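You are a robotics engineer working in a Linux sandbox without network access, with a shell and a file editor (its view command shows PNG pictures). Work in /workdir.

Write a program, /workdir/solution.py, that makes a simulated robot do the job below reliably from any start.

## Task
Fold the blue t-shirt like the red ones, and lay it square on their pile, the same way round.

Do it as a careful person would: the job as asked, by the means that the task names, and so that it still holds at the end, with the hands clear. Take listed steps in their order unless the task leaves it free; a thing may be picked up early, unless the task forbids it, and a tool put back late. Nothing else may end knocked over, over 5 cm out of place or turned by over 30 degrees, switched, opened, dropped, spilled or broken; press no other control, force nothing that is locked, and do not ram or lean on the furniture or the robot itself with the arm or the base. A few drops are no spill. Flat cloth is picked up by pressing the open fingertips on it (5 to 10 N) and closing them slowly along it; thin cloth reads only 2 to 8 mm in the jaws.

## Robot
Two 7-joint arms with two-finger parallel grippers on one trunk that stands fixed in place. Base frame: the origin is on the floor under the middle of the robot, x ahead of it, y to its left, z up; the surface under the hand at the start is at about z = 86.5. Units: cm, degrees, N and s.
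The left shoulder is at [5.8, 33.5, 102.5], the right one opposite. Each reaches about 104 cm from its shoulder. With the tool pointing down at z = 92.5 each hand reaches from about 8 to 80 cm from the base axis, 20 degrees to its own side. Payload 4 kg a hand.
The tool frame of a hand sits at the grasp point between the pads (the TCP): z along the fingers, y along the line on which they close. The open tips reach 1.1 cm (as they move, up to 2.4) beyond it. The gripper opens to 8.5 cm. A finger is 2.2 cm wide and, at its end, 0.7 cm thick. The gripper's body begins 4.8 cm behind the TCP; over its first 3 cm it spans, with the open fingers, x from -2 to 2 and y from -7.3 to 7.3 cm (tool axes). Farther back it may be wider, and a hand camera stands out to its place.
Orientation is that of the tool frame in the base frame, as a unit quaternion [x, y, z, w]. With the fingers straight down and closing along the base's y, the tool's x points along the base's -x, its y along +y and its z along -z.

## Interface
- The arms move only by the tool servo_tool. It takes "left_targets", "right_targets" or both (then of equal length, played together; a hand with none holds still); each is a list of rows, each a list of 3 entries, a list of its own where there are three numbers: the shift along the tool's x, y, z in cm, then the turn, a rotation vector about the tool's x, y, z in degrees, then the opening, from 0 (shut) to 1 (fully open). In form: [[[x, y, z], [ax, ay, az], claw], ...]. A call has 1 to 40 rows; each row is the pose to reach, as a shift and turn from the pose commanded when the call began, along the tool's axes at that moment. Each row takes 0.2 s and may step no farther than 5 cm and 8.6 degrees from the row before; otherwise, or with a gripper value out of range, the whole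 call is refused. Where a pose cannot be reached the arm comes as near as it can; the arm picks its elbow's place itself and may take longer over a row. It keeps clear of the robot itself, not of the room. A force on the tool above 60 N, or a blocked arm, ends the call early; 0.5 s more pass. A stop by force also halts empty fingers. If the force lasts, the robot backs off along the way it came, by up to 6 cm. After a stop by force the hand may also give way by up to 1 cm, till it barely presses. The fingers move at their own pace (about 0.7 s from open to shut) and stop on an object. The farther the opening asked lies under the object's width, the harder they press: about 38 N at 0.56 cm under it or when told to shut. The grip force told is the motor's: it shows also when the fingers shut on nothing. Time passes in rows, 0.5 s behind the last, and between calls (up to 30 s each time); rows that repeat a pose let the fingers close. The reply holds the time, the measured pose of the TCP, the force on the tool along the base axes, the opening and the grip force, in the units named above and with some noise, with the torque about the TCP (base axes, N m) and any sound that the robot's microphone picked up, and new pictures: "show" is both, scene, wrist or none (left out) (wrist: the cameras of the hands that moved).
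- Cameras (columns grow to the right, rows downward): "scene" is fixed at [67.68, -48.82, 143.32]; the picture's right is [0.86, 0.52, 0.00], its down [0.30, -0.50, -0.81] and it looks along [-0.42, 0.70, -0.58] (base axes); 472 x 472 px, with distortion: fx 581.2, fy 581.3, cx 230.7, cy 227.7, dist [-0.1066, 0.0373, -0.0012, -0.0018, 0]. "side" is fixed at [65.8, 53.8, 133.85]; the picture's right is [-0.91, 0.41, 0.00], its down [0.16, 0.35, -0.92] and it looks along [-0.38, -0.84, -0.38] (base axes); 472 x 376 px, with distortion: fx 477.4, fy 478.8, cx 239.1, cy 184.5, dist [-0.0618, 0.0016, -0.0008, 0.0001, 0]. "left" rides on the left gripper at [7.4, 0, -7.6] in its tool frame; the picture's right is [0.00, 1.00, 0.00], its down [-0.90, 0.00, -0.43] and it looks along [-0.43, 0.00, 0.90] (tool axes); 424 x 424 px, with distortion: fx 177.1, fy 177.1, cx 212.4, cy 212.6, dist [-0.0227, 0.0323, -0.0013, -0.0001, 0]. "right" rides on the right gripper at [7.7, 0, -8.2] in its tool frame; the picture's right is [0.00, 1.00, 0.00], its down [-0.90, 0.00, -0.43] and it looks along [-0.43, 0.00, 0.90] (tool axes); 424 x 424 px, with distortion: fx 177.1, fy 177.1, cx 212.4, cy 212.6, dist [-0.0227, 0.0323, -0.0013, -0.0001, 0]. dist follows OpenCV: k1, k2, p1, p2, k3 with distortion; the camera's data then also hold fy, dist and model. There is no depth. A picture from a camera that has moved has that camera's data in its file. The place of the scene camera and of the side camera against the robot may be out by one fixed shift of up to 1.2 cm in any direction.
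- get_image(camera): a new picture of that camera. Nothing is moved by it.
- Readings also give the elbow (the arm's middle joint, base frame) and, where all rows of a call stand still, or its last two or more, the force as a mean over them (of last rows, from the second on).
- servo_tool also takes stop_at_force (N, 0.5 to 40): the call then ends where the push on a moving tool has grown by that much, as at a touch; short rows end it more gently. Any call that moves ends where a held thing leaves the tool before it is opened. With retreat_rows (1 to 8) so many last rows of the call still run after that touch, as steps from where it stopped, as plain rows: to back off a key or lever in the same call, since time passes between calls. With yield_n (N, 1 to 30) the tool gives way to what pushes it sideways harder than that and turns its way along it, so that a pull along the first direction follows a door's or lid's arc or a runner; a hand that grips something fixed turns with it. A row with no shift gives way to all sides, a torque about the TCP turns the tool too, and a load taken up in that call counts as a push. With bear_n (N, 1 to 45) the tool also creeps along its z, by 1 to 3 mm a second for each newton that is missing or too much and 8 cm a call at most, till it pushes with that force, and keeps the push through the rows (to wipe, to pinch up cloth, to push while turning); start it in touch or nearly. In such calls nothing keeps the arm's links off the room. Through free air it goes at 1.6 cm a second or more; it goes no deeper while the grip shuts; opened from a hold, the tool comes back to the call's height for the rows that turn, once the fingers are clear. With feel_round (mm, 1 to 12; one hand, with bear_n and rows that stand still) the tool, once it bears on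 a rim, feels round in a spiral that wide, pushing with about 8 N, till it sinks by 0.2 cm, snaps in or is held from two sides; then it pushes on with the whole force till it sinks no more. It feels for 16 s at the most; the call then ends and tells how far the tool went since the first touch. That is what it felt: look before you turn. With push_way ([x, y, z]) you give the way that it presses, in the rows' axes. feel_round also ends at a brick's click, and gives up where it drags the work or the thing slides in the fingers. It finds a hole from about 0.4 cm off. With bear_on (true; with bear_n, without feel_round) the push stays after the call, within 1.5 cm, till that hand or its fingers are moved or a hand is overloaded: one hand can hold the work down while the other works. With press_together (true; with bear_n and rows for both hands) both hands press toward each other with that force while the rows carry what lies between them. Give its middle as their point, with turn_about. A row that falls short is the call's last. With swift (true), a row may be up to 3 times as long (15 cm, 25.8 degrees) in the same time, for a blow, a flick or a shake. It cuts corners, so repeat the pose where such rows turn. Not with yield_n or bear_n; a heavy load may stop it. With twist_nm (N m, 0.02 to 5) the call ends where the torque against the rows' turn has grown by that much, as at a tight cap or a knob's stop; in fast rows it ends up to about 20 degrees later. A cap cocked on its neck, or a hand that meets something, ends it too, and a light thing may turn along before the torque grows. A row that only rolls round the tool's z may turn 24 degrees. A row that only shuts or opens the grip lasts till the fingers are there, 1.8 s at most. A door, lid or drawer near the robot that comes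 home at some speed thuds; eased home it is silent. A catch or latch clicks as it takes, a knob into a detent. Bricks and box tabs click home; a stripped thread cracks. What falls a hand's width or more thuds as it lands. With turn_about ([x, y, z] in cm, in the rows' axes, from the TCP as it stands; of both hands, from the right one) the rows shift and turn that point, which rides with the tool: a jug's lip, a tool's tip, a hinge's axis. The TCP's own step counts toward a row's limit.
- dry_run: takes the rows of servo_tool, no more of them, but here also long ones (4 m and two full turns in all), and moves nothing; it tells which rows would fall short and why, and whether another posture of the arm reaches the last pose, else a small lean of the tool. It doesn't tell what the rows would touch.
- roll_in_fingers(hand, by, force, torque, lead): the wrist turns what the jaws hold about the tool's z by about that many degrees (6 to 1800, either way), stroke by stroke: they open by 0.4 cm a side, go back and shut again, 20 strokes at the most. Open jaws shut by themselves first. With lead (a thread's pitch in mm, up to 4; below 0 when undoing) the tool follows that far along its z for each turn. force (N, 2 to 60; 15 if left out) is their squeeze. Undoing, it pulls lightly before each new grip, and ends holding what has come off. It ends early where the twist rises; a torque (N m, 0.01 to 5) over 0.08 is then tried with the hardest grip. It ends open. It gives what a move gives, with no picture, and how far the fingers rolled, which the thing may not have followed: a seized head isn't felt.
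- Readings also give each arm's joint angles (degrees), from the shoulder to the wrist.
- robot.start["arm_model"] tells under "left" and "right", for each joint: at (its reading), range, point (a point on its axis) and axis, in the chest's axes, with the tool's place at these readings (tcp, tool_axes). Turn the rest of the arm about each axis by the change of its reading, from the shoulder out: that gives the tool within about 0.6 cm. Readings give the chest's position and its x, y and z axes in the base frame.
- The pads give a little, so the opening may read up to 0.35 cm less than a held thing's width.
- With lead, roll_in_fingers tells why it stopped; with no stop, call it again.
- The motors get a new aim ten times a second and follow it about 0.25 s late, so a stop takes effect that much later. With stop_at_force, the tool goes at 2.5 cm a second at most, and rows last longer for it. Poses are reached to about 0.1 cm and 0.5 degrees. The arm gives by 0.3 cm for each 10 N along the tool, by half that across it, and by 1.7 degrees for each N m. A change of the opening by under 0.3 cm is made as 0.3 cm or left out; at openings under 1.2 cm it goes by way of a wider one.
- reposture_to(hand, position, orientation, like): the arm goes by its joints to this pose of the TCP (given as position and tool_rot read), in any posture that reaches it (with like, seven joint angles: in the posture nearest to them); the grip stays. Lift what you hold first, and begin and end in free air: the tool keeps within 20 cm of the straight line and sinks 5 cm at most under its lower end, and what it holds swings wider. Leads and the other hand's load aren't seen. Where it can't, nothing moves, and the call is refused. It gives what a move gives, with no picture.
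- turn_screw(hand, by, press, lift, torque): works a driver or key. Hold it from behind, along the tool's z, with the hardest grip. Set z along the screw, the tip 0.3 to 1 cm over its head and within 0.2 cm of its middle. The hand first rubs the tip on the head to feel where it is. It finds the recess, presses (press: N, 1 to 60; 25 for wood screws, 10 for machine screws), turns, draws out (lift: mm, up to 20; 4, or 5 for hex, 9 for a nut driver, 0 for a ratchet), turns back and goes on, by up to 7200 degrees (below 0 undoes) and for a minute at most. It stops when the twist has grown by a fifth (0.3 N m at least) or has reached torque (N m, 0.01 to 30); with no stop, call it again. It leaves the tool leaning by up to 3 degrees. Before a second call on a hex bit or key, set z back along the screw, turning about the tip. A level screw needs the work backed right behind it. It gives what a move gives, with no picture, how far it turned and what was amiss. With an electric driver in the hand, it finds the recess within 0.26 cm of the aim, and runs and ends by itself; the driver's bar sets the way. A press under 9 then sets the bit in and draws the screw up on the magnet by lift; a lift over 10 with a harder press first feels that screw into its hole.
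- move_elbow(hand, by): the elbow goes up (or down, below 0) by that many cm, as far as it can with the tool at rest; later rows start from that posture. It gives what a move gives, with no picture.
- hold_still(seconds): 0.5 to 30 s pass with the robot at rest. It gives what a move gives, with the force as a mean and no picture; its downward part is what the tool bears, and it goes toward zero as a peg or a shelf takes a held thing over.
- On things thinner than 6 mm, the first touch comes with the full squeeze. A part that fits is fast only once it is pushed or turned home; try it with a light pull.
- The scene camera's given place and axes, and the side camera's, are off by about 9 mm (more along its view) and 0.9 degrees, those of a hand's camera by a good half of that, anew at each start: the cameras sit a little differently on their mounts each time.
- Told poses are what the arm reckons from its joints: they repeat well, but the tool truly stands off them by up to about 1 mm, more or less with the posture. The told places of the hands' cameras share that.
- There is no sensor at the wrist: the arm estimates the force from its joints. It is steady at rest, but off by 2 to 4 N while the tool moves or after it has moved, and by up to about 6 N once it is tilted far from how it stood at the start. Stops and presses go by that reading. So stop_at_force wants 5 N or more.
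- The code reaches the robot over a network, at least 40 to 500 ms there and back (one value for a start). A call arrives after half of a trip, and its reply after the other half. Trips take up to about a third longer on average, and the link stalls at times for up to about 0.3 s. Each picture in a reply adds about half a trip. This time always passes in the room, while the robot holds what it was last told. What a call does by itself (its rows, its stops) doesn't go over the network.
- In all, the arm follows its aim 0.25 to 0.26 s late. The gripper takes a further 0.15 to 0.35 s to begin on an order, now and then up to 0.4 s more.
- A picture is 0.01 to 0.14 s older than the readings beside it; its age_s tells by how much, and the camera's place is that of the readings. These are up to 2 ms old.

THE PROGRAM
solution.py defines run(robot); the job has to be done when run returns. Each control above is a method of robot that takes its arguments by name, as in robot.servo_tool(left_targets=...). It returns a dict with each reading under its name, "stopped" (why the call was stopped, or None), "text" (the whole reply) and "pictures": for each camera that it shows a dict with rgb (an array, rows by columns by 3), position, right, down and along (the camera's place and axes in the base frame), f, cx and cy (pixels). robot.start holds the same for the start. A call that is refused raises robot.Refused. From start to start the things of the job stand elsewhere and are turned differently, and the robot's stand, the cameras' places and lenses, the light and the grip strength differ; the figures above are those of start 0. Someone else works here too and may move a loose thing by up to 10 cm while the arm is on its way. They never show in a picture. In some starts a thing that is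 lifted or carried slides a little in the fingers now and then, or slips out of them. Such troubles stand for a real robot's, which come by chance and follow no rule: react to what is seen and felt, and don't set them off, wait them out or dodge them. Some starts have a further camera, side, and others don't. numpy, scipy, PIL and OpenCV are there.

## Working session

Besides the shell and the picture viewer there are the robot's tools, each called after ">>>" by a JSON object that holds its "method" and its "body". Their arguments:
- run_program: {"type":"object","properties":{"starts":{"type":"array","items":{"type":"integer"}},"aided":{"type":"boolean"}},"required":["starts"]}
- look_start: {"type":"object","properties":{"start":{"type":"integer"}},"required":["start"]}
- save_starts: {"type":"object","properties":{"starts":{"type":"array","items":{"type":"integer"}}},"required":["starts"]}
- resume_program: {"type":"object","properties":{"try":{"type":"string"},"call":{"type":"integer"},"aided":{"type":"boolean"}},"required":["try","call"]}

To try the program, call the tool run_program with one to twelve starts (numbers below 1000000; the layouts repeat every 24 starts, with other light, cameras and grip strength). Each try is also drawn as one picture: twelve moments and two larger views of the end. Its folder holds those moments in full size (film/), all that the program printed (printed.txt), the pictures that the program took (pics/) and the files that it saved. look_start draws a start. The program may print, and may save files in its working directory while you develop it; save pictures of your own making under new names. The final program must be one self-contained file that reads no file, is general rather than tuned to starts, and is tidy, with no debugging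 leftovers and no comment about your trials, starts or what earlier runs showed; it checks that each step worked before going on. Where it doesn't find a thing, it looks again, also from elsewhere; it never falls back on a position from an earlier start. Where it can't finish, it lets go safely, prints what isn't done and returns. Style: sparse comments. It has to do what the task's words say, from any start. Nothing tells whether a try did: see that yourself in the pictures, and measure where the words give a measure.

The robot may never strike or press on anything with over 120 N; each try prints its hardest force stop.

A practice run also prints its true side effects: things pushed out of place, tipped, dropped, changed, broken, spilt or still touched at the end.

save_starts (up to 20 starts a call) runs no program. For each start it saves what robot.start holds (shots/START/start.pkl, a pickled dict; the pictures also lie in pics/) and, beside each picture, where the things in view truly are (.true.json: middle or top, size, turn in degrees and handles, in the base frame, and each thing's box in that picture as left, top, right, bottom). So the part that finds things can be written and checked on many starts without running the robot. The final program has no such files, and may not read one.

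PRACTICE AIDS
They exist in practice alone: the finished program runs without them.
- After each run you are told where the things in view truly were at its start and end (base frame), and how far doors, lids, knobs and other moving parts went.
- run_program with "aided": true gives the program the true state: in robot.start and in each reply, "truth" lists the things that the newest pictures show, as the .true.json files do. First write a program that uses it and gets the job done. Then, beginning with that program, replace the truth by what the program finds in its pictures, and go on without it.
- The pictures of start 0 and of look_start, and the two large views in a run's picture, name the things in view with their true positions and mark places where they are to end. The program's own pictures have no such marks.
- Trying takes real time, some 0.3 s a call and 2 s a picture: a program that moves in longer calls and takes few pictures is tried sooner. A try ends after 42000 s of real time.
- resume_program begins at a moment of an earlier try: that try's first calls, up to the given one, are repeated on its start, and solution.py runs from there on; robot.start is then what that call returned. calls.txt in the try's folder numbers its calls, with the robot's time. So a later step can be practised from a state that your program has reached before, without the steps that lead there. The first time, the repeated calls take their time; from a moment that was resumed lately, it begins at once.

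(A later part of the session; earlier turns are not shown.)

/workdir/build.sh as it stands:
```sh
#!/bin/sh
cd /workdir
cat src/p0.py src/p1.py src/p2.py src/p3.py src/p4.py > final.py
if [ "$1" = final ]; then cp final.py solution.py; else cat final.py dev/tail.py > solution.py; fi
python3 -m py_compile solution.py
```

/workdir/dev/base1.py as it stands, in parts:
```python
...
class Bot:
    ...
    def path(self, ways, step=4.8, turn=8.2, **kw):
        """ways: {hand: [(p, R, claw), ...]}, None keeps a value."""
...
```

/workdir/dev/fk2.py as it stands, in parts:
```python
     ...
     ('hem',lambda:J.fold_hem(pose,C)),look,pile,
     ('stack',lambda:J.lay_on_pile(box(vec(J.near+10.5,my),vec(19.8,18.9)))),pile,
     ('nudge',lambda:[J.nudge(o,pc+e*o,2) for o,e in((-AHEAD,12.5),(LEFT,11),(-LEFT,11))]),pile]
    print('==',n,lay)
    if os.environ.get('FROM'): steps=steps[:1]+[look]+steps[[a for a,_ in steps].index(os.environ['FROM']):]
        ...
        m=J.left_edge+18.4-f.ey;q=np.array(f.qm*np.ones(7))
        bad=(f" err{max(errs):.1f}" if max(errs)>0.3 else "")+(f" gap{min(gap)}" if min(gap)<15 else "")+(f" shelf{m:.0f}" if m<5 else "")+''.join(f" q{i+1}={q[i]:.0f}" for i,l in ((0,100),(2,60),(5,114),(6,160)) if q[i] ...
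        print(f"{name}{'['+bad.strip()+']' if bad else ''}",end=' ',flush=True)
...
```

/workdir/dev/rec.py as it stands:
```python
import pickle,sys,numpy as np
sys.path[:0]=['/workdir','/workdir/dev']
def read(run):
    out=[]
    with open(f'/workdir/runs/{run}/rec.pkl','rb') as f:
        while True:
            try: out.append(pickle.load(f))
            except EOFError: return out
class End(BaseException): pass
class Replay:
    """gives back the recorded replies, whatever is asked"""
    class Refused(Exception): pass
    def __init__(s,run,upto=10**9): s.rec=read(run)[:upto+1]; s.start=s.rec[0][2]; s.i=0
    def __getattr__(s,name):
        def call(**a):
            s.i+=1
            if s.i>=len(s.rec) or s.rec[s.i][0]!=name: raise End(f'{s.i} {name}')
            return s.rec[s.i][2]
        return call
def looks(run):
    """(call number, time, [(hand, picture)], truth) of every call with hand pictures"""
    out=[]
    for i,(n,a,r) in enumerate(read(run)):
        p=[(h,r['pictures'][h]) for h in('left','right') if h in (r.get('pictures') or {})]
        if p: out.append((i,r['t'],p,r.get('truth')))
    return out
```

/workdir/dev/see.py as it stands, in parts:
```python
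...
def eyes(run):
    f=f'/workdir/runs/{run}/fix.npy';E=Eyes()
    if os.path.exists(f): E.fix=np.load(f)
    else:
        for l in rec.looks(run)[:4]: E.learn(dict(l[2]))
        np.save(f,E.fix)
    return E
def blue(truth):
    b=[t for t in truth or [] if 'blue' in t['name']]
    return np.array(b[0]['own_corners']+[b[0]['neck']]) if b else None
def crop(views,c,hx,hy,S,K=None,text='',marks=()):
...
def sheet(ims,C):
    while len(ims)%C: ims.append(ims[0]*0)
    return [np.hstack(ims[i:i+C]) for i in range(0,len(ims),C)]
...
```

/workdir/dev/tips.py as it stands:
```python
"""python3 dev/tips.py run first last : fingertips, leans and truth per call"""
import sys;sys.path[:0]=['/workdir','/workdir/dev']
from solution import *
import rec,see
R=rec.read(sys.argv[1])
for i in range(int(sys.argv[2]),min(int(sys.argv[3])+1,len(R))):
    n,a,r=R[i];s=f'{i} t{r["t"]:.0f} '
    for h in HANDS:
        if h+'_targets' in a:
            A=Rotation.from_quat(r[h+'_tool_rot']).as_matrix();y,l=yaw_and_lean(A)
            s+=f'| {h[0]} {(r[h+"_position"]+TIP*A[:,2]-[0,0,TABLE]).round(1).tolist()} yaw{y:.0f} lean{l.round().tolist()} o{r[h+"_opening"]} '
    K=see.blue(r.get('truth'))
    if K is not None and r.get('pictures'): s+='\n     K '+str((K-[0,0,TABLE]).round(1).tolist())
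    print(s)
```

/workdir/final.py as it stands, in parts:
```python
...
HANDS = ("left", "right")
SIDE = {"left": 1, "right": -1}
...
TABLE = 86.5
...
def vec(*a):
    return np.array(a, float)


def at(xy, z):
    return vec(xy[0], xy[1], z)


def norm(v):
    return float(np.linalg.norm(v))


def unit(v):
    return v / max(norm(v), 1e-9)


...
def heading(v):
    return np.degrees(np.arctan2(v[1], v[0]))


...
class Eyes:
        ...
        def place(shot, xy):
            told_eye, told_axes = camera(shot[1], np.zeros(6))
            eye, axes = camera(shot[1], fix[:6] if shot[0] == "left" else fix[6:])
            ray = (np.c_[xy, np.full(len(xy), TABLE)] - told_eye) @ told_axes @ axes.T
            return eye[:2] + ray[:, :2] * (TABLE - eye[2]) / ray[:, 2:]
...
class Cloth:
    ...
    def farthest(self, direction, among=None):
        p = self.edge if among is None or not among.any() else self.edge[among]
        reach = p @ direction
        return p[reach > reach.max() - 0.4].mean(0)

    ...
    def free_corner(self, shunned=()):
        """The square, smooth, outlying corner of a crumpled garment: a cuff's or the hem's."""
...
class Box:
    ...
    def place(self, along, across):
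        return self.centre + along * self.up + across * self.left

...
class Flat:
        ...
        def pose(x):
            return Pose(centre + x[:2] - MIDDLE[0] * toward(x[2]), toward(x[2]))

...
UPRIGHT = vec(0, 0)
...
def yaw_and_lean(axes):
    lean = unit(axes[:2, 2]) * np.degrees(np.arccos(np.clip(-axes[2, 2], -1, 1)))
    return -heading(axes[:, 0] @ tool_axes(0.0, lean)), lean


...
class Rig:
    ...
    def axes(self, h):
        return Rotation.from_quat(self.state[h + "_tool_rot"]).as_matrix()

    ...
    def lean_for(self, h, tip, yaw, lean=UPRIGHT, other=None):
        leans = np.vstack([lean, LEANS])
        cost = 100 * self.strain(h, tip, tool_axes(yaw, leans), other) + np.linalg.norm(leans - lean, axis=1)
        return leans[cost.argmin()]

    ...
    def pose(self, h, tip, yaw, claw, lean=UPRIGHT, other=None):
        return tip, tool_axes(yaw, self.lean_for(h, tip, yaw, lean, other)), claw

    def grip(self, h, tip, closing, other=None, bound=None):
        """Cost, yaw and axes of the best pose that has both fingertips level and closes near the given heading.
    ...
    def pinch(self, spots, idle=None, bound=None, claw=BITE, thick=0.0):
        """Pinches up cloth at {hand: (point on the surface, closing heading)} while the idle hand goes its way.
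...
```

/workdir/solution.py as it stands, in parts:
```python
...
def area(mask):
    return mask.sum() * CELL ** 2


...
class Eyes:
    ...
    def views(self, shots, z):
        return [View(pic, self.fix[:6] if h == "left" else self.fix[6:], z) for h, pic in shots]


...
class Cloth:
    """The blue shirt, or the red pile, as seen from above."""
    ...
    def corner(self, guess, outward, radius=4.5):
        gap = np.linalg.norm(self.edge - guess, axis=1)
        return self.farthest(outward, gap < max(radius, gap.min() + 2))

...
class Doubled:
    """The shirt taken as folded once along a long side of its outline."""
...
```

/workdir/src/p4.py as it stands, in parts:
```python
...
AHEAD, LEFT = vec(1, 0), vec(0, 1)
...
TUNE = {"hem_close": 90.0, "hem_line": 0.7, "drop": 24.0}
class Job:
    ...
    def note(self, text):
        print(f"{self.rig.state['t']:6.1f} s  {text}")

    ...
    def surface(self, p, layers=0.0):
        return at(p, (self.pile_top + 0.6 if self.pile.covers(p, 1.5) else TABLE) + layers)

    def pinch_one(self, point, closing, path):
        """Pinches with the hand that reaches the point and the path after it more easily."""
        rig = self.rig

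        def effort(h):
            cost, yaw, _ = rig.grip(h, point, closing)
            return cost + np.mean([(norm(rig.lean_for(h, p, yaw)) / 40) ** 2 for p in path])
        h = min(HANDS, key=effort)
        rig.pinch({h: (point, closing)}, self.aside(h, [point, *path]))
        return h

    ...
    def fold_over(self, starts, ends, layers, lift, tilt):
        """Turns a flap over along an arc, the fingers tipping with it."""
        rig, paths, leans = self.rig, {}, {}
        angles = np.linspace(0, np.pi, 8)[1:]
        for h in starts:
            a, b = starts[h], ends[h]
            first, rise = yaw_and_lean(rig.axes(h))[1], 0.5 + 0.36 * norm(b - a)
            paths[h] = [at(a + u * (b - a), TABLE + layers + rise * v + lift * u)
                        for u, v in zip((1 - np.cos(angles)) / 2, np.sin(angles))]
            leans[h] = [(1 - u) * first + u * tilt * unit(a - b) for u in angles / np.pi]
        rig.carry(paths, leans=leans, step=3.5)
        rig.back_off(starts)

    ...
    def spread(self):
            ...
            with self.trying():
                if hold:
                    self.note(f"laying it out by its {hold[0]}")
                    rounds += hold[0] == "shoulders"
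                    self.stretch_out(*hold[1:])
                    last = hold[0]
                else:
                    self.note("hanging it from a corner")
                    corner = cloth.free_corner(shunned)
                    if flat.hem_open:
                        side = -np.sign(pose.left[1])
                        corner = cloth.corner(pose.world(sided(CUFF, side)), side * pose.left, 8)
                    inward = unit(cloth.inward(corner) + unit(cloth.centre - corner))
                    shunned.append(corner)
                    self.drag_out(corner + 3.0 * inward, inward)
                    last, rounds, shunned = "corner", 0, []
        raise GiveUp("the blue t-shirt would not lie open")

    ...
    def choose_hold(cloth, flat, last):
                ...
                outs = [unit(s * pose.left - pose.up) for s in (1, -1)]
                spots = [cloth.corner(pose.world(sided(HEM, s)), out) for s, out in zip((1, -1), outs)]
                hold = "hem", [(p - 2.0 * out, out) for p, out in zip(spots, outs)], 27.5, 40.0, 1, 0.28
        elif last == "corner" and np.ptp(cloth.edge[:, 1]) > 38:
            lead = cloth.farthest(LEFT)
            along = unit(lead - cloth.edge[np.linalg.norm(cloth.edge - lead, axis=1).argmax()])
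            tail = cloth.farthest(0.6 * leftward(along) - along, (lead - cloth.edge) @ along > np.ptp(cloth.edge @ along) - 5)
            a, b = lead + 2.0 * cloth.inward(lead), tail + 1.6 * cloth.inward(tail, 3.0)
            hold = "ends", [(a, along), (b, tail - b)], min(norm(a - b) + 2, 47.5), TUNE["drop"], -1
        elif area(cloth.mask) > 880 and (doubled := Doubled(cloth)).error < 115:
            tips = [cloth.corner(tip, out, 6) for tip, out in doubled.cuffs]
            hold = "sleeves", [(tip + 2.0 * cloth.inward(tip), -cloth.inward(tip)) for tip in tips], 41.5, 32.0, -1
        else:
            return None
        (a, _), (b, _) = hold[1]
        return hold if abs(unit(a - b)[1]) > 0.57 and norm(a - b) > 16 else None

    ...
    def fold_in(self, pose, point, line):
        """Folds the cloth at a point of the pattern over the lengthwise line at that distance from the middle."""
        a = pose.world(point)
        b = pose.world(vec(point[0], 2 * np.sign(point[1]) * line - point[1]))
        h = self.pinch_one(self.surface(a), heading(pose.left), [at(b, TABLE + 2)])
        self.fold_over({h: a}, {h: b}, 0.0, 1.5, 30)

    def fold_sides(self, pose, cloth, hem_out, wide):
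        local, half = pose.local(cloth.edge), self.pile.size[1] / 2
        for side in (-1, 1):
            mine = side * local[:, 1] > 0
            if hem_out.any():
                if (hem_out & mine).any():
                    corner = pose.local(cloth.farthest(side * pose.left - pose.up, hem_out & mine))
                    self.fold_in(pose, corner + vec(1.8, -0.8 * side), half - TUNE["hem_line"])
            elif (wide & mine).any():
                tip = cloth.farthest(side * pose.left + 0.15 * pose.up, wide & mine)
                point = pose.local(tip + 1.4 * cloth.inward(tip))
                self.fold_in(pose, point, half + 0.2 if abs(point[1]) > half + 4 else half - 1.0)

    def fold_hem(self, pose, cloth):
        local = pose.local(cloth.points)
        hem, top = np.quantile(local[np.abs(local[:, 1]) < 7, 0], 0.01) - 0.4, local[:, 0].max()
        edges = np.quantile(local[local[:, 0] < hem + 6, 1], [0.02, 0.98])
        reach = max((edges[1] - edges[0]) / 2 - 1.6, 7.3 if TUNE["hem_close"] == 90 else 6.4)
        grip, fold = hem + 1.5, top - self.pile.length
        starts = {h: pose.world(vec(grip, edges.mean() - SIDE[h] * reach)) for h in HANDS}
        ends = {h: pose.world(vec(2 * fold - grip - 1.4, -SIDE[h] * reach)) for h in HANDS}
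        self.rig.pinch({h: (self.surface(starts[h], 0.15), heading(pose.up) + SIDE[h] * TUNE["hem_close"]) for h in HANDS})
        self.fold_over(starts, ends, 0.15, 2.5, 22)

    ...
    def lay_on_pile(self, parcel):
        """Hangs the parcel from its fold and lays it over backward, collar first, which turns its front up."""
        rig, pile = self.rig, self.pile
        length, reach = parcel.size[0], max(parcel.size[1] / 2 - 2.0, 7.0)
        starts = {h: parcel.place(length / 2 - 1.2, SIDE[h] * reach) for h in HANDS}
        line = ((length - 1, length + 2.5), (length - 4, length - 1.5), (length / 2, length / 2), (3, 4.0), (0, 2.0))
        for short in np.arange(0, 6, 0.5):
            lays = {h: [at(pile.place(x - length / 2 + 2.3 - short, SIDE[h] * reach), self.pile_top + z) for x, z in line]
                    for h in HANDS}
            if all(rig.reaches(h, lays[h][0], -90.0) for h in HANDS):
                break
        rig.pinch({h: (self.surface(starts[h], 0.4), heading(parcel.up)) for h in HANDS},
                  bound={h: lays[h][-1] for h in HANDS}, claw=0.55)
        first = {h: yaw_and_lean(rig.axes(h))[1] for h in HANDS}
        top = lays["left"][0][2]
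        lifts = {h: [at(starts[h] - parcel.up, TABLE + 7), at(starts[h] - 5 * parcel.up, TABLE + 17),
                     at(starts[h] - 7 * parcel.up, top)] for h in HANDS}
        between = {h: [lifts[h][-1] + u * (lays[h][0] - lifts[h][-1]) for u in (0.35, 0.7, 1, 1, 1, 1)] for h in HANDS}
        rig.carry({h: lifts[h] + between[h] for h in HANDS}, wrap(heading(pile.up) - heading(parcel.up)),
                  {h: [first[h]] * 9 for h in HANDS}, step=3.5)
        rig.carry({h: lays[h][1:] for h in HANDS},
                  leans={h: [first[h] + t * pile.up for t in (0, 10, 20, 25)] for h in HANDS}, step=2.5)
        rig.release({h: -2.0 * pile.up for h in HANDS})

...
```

View /workdir/tmp/c.png

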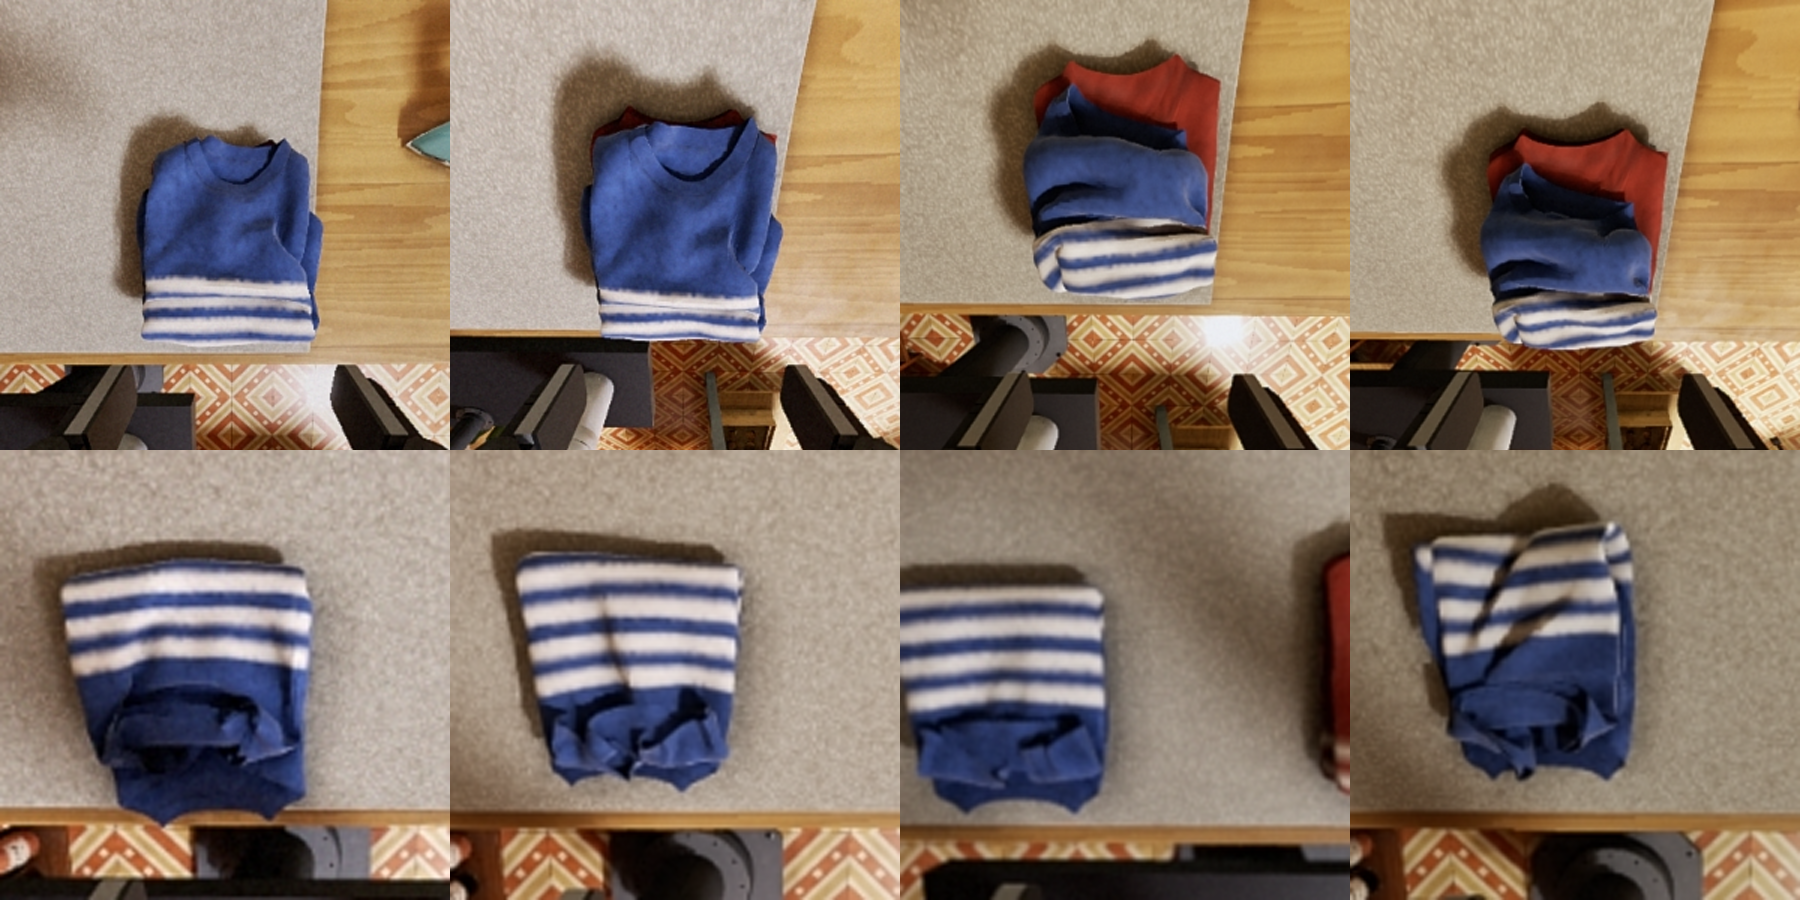

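```bash
cd /workdir && C=4 S=2.3 H=25 FLOW=1 python3 dev/see.py tmp/a.png 014_start72:120:170 014_start25:120:170 014_start26:120:170 011_start27:120:170; python3 dev/tips.py 014_start72 25 44
```

```text
25 t102 | l [42.1, 3.9, 37.1] yaw-0 lean[14.0, -0.0] o8.5 | r [41.9, -23.8, 37.0] yaw-0 lean[15.0, -0.0] o8.53 
     K [[79.1, 4.7, 0.7], [78.8, -24.6, 0.2], [49.0, -28.4, 0.1], [48.5, 8.8, 0.1], [37.0, -10.5, 0.2]]
26 t107 | l [77.3, 4.0, 3.0] yaw-3 lean[15.0, -0.0] o3.82 | r [38.9, -43.7, 30.0] yaw-0 lean[-0.0, -0.0] o8.53 
27 t110 | l [77.4, 3.7, 0.4] yaw-3 lean[15.0, -1.0] o0.36 
28 t113 | l [77.4, -7.7, 1.4] yaw-2 lean[33.0, 7.0] o0.36 
29 t116 | l [75.7, -8.1, 12.9] yaw-3 lean[37.0, 8.0] o2.95 
30 t120 | l [39.0, 23.3, 30.0] yaw-0 lean[0.0, -0.0] o2.95 | r [76.6, -24.4, 2.7] yaw2 lean[5.0, 0.0] o3.89 
31 t123 | r [76.8, -24.7, 0.3] yaw2 lean[5.0, 0.0] o0.29 
32 t126 | r [76.6, -12.6, 1.4] yaw2 lean[18.0, -22.0] o0.29 
33 t128 | r [75.7, -11.5, 13.0] yaw2 lean[22.0, -20.0] o2.99 
34 t132 | l [42.0, 4.1, 37.0] yaw0 lean[14.0, 0.0] o8.5 | r [41.9, -23.9, 36.9] yaw0 lean[15.0, -0.0] o8.53 
     K [[79.3, -7.4, 2.0], [78.7, -13.8, 2.0], [52.9, -27.1, 0.1], [52.2, 8.8, 0.1], [38.7, -9.7, 0.2]]
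35 t136 | l [50.4, 8.4, 2.6] yaw0 lean[0.0, 0.0] o3.85 | r [38.9, -46.7, 30.1] yaw-0 lean[0.0, -0.0] o8.53 
36 t139 | l [50.3, 8.4, 0.2] yaw1 lean[-0.0, -0.0] o0.36 
37 t142 | l [50.3, -10.6, 1.4] yaw1 lean[8.0, 22.0] o0.36 
38 t145 | l [49.9, -11.7, 13.1] yaw1 lean[15.0, 18.0] o2.95 
39 t148 
40 t152 | l [39.0, 23.5, 30.1] yaw-0 lean[0.0, 0.0] o2.95 | r [50.4, -26.6, 2.4] yaw-1 lean[0.0, -0.0] o3.82 
41 t155 | r [50.6, -26.7, 0.2] yaw-1 lean[-0.0, -0.0] o0.36 
42 t157 | r [50.5, -12.4, 1.4] yaw-2 lean[-0.0, -30.0] o0.32 
43 t160 | r [50.5, -11.0, 13.0] yaw-2 lean[0.0, -30.0] o2.92 
44 t163 | l [41.9, 4.1, 37.0] yaw0 lean[15.0, -0.0] o8.53 | r [42.0, -23.9, 36.9] yaw0 lean[15.0, -0.0] o8.53 
     K [[77.6, -10.2, 2.1], [78.6, -11.0, 1.9], [52.8, -12.8, 3.2], [52.8, -10.8, 1.4], [38.7, -8.6, 0.2]]
```

View /workdir/tmp/a.png

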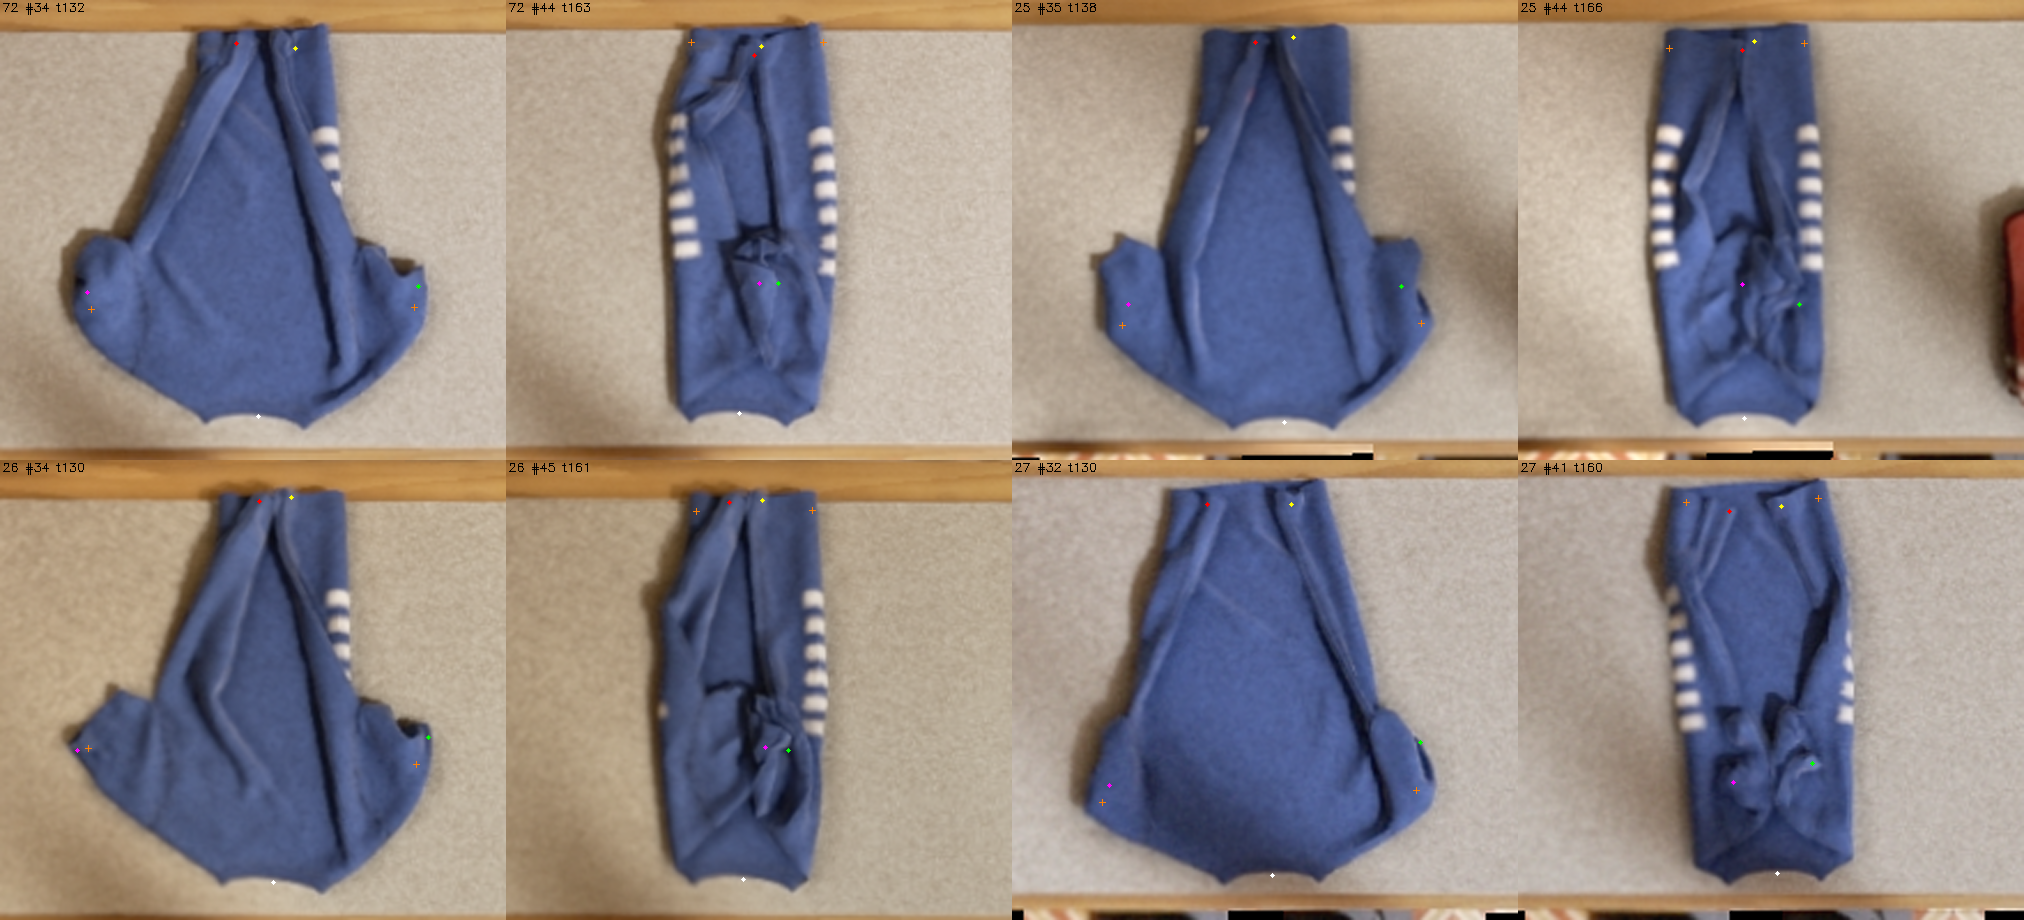

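```bash
cd /workdir && python3 - <<'E'
import sys
sys.path[:0]=['/workdir','/workdir/dev']
import rec
for run in ('011_start27','014_start26','014_start25','014_start72'):
    L=rec.looks(run);print(run)
    for l in L:
        for t in l[3] or []:
            if 'blue' in t['name'] and l[1]>95: print('  ',l[0],round(l[1]),t['centre'],t.get('size'))
for t in L[-1][3]: print(t)
for t in rec.looks('011_start27')[-1][3]: print(t)
E
```

```text
011_start27
   23 99 [51.2, -0.9, 87.0] None
   32 130 [52.2, -0.4, 87.3] None
   41 160 [52.2, -0.9, 87.3] None
   46 179 [41.8, -1.4, 87.9] None
   48 185 [41.8, -1.4, 87.9] None
   49 189 [41.8, -1.4, 87.9] None
   55 218 [41.9, -53.4, 92.1] None
   56 221 [41.9, -53.4, 92.1] None
014_start26
   25 102 [62.4, -5.8, 86.9] None
   34 130 [64.5, -5.4, 87.2] None
   45 161 [64.5, -6.0, 87.4] None
   50 179 [56.0, -5.4, 88.1] None
   51 183 [56.0, -5.4, 88.1] None
   52 185 [56.0, -5.4, 88.1] None
   58 212 [50.6, -53.1, 92.9] None
   59 214 [50.6, -53.1, 92.9] None
014_start25
   26 112 [46.3, 28.9, 87.0] None
   35 138 [47.8, 29.5, 87.2] None
   44 166 [47.7, 28.7, 87.3] None
   49 184 [38.3, 28.3, 88.0] None
014_start72
   25 102 [57.0, -10.4, 87.0] None
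   34 132 [58.8, -9.7, 87.3] None
   44 163 [58.8, -10.4, 87.4] None
   49 182 [48.9, -10.6, 88.0] None
{'name': 'small blue t-shirt', 'centre': [48.9, -10.6, 88.0], 'corners': [[39.2, -17.2, 87.2], [56.6, -19.6, 89.0], [57.6, -2.1, 88.4], [37.6, -3.2, 86.7]], 'top_z': 91.4, 'own_corners': [[38.4, -9.7, 89.3], [41.6, -12.1, 90.5], [52.1, -12.6, 89.5], [52.5, -10.9, 87.9]], 'lies_open': 0.23, 'neck': [38.7, -8.6, 86.7]}
{'name': 'small blue t-shirt', 'centre': [41.9, -53.4, 92.1], 'corners': [[33.4, -44.0, 92.7], [33.4, -62.9, 93.2], [55.6, -59.8, 90.8], [54.1, -45.8, 90.7]], 'top_z': 95.2, 'own_corners': [[50.1, -44.3, 91.2], [48.1, -62.4, 91.2], [45.3, -57.1, 91.3], [44.5, -50.8, 91.7]], 'lies_open': 0.3, 'neck': [54.8, -54.6, 90.8]}
{'name': 'folded red t-shirt', 'centre': [45.2, -53.9, 89.6], 'size': [18.9, 22.9, 2.1], 'yaw': -89.0, 'tilt': 0, 'foot_top_z': [88.6, 90.7]}
{'name': 'folded red t-shirt', 'centre': [46.2, -53.6, 87.5], 'size': [18.9, 22.9, 2.1], 'yaw': -92.0, 'tilt': 0, 'foot_top_z': [86.3, 88.7]}
{'name': 'iron heat dial', 'centre': [57.0, -91.5, 93.4], 'handles': [[57.0, -91.5, 93.5]], 'moves': 'turns', 'axis': [0.0, 0.0, -1.0], 'pivot': [57.0, -91.5, 92.9], 'now': 0.0, 'shut_open': [0.0, 270.0]}
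```

```bash
cd /workdir && python3 dev/tips.py 014_start30 9 39 | grep -v '^ ' | cut -c1-170 | awk 'NR<=31'; for r in 014_start72 014_start25 014_start26 013_start30; do python3 dev/tips.py $r 10 12 | grep -v '^ '; done; cat > tmp/e2.py <<'E'
import sys;sys.path[:0]=['/workdir','/workdir/dev']
from solution import *
import rec,see,time
ims=[]
for run,ts in (('014_start30',(59,80,103,127)),('013_start30',(84,)),('013_start26',(76,)),('013_start25',(85,)),('011_start10',(78,))):
    E=see.eyes(run)
    for i,t,p,truth in rec.looks(run):
        if any(abs(t-x)<1.1 for x in ts) and len(p)==2:
            V=E.views(p,87.0);c=Cloth(V);K=see.blue(truth)
            d=Doubled(c)
            ims.append(see.crop(V,c.centre,26,30,1.5,K,f'{run} A{area(c.mask):.0f} e{d.error:.0f}',[c.corner(tip,out,6) for tip,out in d.cuffs]))
cv2.imwrite('tmp/a.png',np.vstack(see.sheet(ims,4)))
E
python3 tmp/e2.py
```

```text
9 t38 
10 t41 | l [39.0, 34.9, 30.1] yaw-0 lean[0.0, 0.0] o8.51 | r [41.2, -13.9, 2.6] yaw-26 lean[-0.0, -0.0] o3.85 
11 t45 | r [41.4, -13.8, 0.3] yaw-26 lean[0.0, 0.0] o0.33 
12 t52 | r [48.1, 13.7, 0.7] yaw-0 lean[-0.0, 0.0] o0.33 
13 t55 | r [48.1, 16.7, 12.7] yaw-0 lean[-0.0, 3.0] o3.81 
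14 t59 | l [32.2, 3.9, 37.1] yaw0 lean[14.0, -0.0] o8.51 | r [32.1, -24.1, 37.1] yaw0 lean[15.0, -0.0] o8.51 
15 t61 
16 t63 | l [48.2, 12.8, 2.6] yaw-11 lean[0.0, -0.0] o3.81 | r [41.8, -27.7, 2.6] yaw-51 lean[0.0, 0.0] o3.81 
17 t67 | l [48.4, 12.7, 0.3] yaw-11 lean[0.0, -0.0] o0.4 | r [41.9, -27.7, 0.4] yaw-51 lean[0.0, -0.0] o0.64 
18 t73 | l [33.0, 11.3, 0.7] yaw-2 lean[-0.0, -0.0] o0.4 | r [32.9, -31.8, 0.7] yaw-42 lean[-5.0, 0.0] o0.53 
19 t76 | l [30.6, 13.8, 12.7] yaw-2 lean[-0.0, 0.0] o3.87 | r [30.4, -34.3, 12.5] yaw-42 lean[-5.0, 0.0] o3.81 
20 t80 | l [32.1, 3.7, 36.9] yaw0 lean[14.0, 0.0] o8.51 | r [32.0, -24.3, 37.0] yaw0 lean[15.0, 0.0] o8.51 
21 t81 
22 t85 | l [39.0, 34.8, 30.0] yaw-0 lean[-0.0, -0.0] o8.51 | r [57.4, -17.8, 2.6] yaw62 lean[0.0, -0.0] o3.81 
23 t88 | r [57.5, -17.5, 0.2] yaw62 lean[0.0, -0.0] o0.29 
24 t96 | r [47.9, 13.8, 0.8] yaw-0 lean[-0.0, -0.0] o0.29 
25 t99 | r [47.9, 16.7, 12.8] yaw-0 lean[0.0, 3.0] o3.87 
26 t103 | l [32.1, 4.0, 37.0] yaw0 lean[15.0, 0.0] o8.51 | r [32.1, -24.1, 37.0] yaw0 lean[15.0, -0.0] o8.51 
27 t108 
28 t111 | l [47.4, 13.3, 2.5] yaw4 lean[0.0, -0.0] o3.85 | r [44.0, -27.1, 2.5] yaw-16 lean[0.0, 0.0] o3.87 
29 t115 | l [47.4, 13.3, 0.2] yaw4 lean[-0.0, -0.0] o0.44 | r [44.1, -27.1, 0.3] yaw-16 lean[0.0, 0.0] o0.44 
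30 t121 | l [33.0, 11.2, 0.6] yaw9 lean[0.0, 0.0] o0.4 | r [32.9, -31.5, 0.7] yaw-11 lean[-5.0, -0.0] o0.4 
31 t125 | l [30.6, 13.8, 12.5] yaw9 lean[0.0, 0.0] o3.81 | r [30.5, -34.1, 12.6] yaw-11 lean[-5.0, -0.0] o3.81 
32 t127 | l [31.9, 3.7, 37.0] yaw-0 lean[15.0, 0.0] o8.51 | r [32.1, -24.2, 37.0] yaw-0 lean[15.0, 0.0] o8.51 
33 t128 
34 t132 | l [39.0, 34.8, 30.0] yaw-0 lean[-0.0, -0.0] o8.51 | r [47.1, -10.8, 2.6] yaw89 lean[0.0, -0.0] o3.87 
35 t135 | r [46.9, -10.5, 0.4] yaw89 lean[0.0, 0.0] o0.64 
36 t143 | r [48.2, 13.8, 0.8] yaw0 lean[0.0, -0.0] o0.53 
37 t147 | r [48.2, 16.7, 12.6] yaw-0 lean[3.0, 0.0] o3.81 
38 t151 | l [32.0, 3.9, 36.9] yaw-0 lean[15.0, 0.0] o8.51 | r [32.2, -24.2, 37.0] yaw0 lean[15.0, 0.0] o8.51 
39 t154 
10 t42 | r [54.9, -14.8, 0.3] yaw-14 lean[0.0, 0.0] o0.32 
11 t49 | r [58.0, 13.2, 0.7] yaw-0 lean[2.0, -0.0] o0.32 
12 t52 | r [57.9, 16.2, 12.6] yaw-0 lean[10.0, 7.0] o3.82 
10 t46 | l [49.5, 35.7, 2.5] yaw-7 lean[0.0, 0.0] o3.8 | r [39.1, -24.1, 30.0] yaw-0 lean[0.0, 0.0] o8.51 
11 t49 | l [49.6, 35.7, 0.3] yaw-7 lean[0.0, -0.0] o0.32 
12 t57 | l [48.0, 63.0, 0.9] yaw-0 lean[-0.0, 0.0] o0.28 
10 t44 | r [62.0, -1.4, 0.2] yaw5 lean[-0.0, 0.0] o0.32 
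11 t52 | r [62.8, 18.2, 0.6] yaw0 lean[10.0, 10.0] o0.32 
12 t55 | r [62.8, 21.2, 12.6] yaw0 lean[17.0, 15.0] o3.8 
10 t43 | l [39.0, 34.7, 30.0] yaw0 lean[0.0, -0.0] o8.51 | r [41.2, -13.8, 2.6] yaw-26 lean[-0.0, -0.0] o3.81 
11 t46 | r [41.4, -13.8, 0.3] yaw-26 lean[0.0, 0.0] o0.33 
12 t53 | r [47.9, 13.7, 0.6] yaw-0 lean[-0.0, -0.0] o0.33 
```

View /workdir/tmp/a.png

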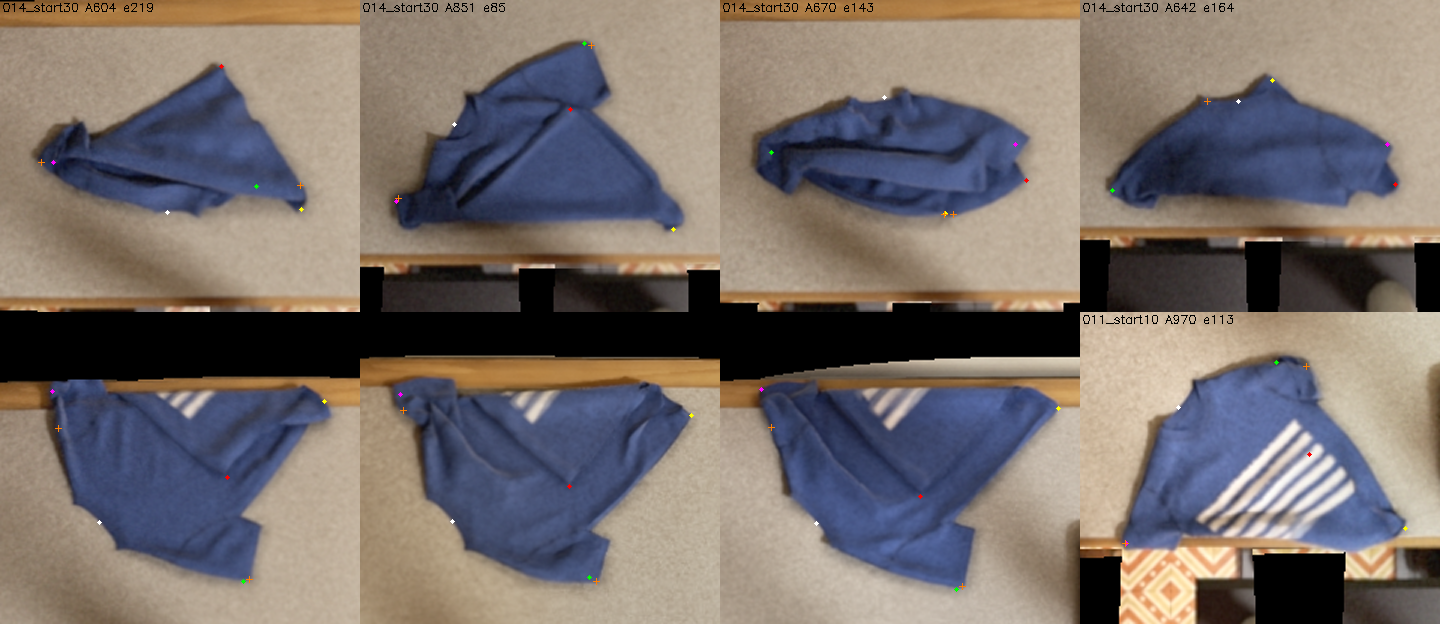

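```bash
cd /workdir && python3 - <<'E'
import re
p=open('src/p4.py').read()
def rep(a,b):
    global p
    assert a in p,a
    p=p.replace(a,b)
rep('''    def pinch_one(self, point, closing, path):
        """Pinches with the hand that reaches the point and the path after it more easily."""
        rig = self.rig

        def effort(h):
            cost, yaw, _ = rig.grip(h, point, closing)
            return cost + np.mean([(norm(rig.lean_for(h, p, yaw)) / 40) ** 2 for p in path])
''','''    def pinch_one(self, point, closing, path, tilt=UPRIGHT):
        """Pinches with the hand that reaches the point, and then the path with that tilt, more easily."""
        rig = self.rig

        def effort(h):
            cost, yaw, _ = rig.grip(h, point, closing)
            off = np.array([rig.lean_for(h, p, yaw, tilt) - tilt for p in path])
            return cost + np.mean((off ** 2).sum(1) / 40 ** 2 + (off @ unit(tilt) / 8) ** 2)
''')
rep("leans[h] = [(1 - u) * first + u * tilt * unit(a - b) for u in angles / np.pi]","leans[h] = [first + u * tilt * unit(a - b) for u in angles / np.pi]")
rep('''heading(pose.left), [at(b, TABLE + 2)])
        self.fold_over({h: a}, {h: b}, 0.0, 1.5, 30)''','''heading(pose.left), [at(b, TABLE + 2)], TUNE["tilt"] * unit(a - b))
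        self.fold_over({h: a}, {h: b}, 0.0, TUNE["lift"], TUNE["tilt"])''')
rep("2 * fold - grip - 1.4","2 * fold - grip - 7.0")
rep("self.fold_over(starts, ends, 0.15, 2.5, 22)",'self.fold_over(starts, ends, 0.15, 3.0, TUNE["hem_tilt"])')
rep('7.3 if TUNE["hem_close"] == 90 else 6.4','7.3')
rep('heading(pose.up) + SIDE[h] * TUNE["hem_close"]','heading(pose.left)')
rep('half - TUNE["hem_line"]','half - 0.5')
rep('area(cloth.mask) > 880 and (doubled := Doubled(cloth)).error < 115','area(cloth.mask) > 760 and (doubled := Doubled(cloth)).error < 125')
rep('TUNE["drop"], -1','28.0, -1')
p=re.sub(r'TUNE = .*','TUNE = {"tilt": 35.0, "lift": 1.8, "hem_tilt": 30.0}',p)
rep('''                    corner = cloth.free_corner(shunned)
''','''                    corner = cloth.farthest(-LEFT) if last == "corner" and not shunned else cloth.free_corner(shunned)
''')
rep('''        line = ((length - 1, length + 2.5), (length - 4, length - 1.5), (length / 2, length / 2), (3, 4.0), (0, 2.0))
        for short in np.arange(0, 6, 0.5):
            lays = {h: [at(pile.place(x - length / 2 + 2.3 - short, SIDE[h] * reach), self.pile_top + z) for x, z in line]
                    for h in HANDS}
''','''        line = np.array([(length + 1, length + 4), (length - 1, length - 1), (length / 2 + 1, length / 2 + 1), (3, 4), (0, 2)])
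        for short in np.arange(0, 8, 0.5):
            along = line[:, 0] * (1 - min(short, 2) / length) - max(short - 2, 0) - length / 2 + 2.3
            lays = {h: [at(pile.place(x, SIDE[h] * reach), self.pile_top + z) for x, z in zip(along, line[:, 1])]
                    for h in HANDS}
''')
rep('''                break
        rig.pinch({h: (self.surface(starts[h], 0.4)''','''                break
        self.note(f"short {short}")
        rig.pinch({h: (self.surface(starts[h], 0.4)''')
open('src/p4.py','w').write(p)
t=open('dev/tail.py').read()
t=re.sub(r'VARIANTS = .*','VARIANTS = {42.4: dict(tilt=45.0, lift=2.8), 59.3: dict(tilt=45.0, lift=2.8, hem_tilt=45.0)}',t)
open('dev/tail.py','w').write(t)
f=open('dev/fk2.py').read()
f=f.replace("vec(19.8,18.9)","vec(21.3,18.4)").replace("+' R'*t.count","+''.join(' '+x for x in re.findall(r'short [\\d.]+',t))+' R'*t.count")
f=f.replace("    print('==',n,lay)","""    fo=J.fold_over
    def spy(*a):
        bo=R.back_off
        R.back_off=lambda hs:(sys.stderr.write(' '.join(f"<{h[0]}{yaw_and_lean(R.axes(h))[1].round().astype(int).tolist()}>" for h in hs)),sys.stderr.flush(),bo(hs))
        fo(*a);R.back_off=bo
    J.fold_over=spy
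    print('==',n,lay)""")
open('dev/fk2.py','w').write(f)
E
./build.sh && FROM=hems python3 dev/fk2.py 0 2 6 1 22 15 2>&1
```

```text
== 0 (35, 23, 60.5)
home[R R] look <r[20, 38]><r[20, -27]>hems look <r[0, 35]><r[0, -35]>sleeves look <l[50, -1]> <r[23, 0]>hem look pile stack[short 7.5 R R] pile nudge[err1.1 q3=65 R] pile  t 142.6
== 2 (40, 28, 54.9)
home[R R] look <r[35, 38]><l[43, -45]>hems look <r[0, 35]><r[0, -35]>sleeves[R R R] look <l[55, -1]> <r[35, 0]>hem[q1=117 q3=75 R] look[q1=117 q3=75] pile[q3=61] stack[short 5.0 R R] pile nudge[R] pile  t 159.8
== 6 (25, 23, 40.2)
home[R R] look <r[5, 35]><r[5, -32]>hems look <l[0, 32]><r[-2, -35]>sleeves[R] look <l[27, 0]> <r[8, 0]>hem look pile[q3=81] stack[gap12 short 0.0 R] pile[gap13] nudge[R] pile  t 142.0
== 1 (25, 73, 39.5)
home[R R] look <l[2, 35]><l[2, -35]>hems[R] look <l[0, 35]><l[0, -35]>sleeves look <l[3, -5]> <r[28, 5]>hem[R R] look pile stack[short 0.0 R R] pile[q3=61] nudge[R] pile  t 151.2
== 22 (40, 68, 54.5)
home[R R] look <l[18, 32]><l[17, -36]>hems look <l[0, 35]><l[0, -35]>sleeves look <l[23, 0]> <r[67, 7]>hem[q1=103] look pile stack[short 0.0] pile nudge[R] pile  t 131.8
== 15 (25, 43, 39.4)
home[R R] look <r[17, 36]><l[17, -36]>hems[R] look <l[0, 35]><r[0, -35]>sleeves[R R R] look <l[23, 0]> <r[23, 0]>hem look pile stack[short 0.0 R R] pile nudge[R] pile  t 161.4
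```

```bash
cd /workdir && python3 dev/tips.py 014_start26 53 57; python3 dev/tips.py 011_start27 50 54; ls runs/011_start27/film; python3 - <<'E'
import cv2,numpy as np,glob
a=cv2.imread('runs/014_start26/film/10_201s.png');print(a.shape)
fs=sorted(glob.glob('runs/011_start27/film/*'));b=cv2.imread(fs[-2])
h=700
cv2.imwrite('tmp/a.png',np.hstack([cv2.resize(a[20:200,120:300],(h,h),interpolation=cv2.INTER_CUBIC),cv2.resize(b,(int(h*b.shape[1]/b.shape[0]),h))]))
E
```

```text
53 t191 | l [60.8, 1.6, 3.7] yaw-85 lean[3.0, -37.0] o4.72 | r [61.6, -12.2, 2.9] yaw-84 lean[-0.0, 0.0] o4.72 
54 t194 | l [60.8, 1.5, 1.3] yaw-85 lean[3.0, -37.0] o0.92 | r [61.6, -12.4, 0.8] yaw-84 lean[0.0, 0.0] o0.79 
55 t200 | l [64.6, -46.7, 23.8] yaw-88 lean[30.0, -65.0] o0.85 | r [64.3, -60.8, 23.7] yaw-88 lean[12.0, -0.0] o0.79 
56 t204 | l [47.8, -46.9, 6.0] yaw-88 lean[29.0, -38.0] o0.85 | r [47.5, -60.8, 5.7] yaw-87 lean[25.0, 0.0] o0.76 
57 t207 | l [45.8, -46.9, 17.4] yaw-88 lean[29.0, -37.0] o3.83 | r [45.6, -60.8, 17.5] yaw-87 lean[25.0, 0.0] o3.89 
50 t194 | l [48.8, 5.7, 3.5] yaw-83 lean[4.0, -30.0] o4.72 | r [49.1, -8.6, 3.3] yaw90 lean[0.0, 18.0] o4.72 
51 t198 | l [48.7, 5.7, 1.2] yaw-83 lean[3.0, -30.0] o0.76 | r [49.1, -8.5, 0.9] yaw89 lean[-0.0, 17.0] o0.85 
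52 t205 | l [55.1, -46.5, 25.3] yaw-84 lean[25.0, -55.0] o0.72 | r [55.1, -60.9, 25.5] yaw88 lean[12.0, 20.0] o0.79 
53 t209 | l [36.6, -46.5, 5.7] yaw-85 lean[29.0, -30.0] o0.76 | r [36.6, -61.0, 5.5] yaw88 lean[25.0, 20.0] o0.79 
54 t213 | l [34.6, -46.5, 17.6] yaw-85 lean[29.0, -30.0] o3.83 | r [34.6, -61.0, 17.4] yaw88 lean[25.0, 20.0] o3.8 
00_0s.png
01_16s.png
02_36s.png
03_50s.png
04_66s.png
05_92s.png
06_107s.png
07_130s.png
08_147s.png
09_167s.png
10_205s.png
11_221s.png
(400, 640, 3)
```

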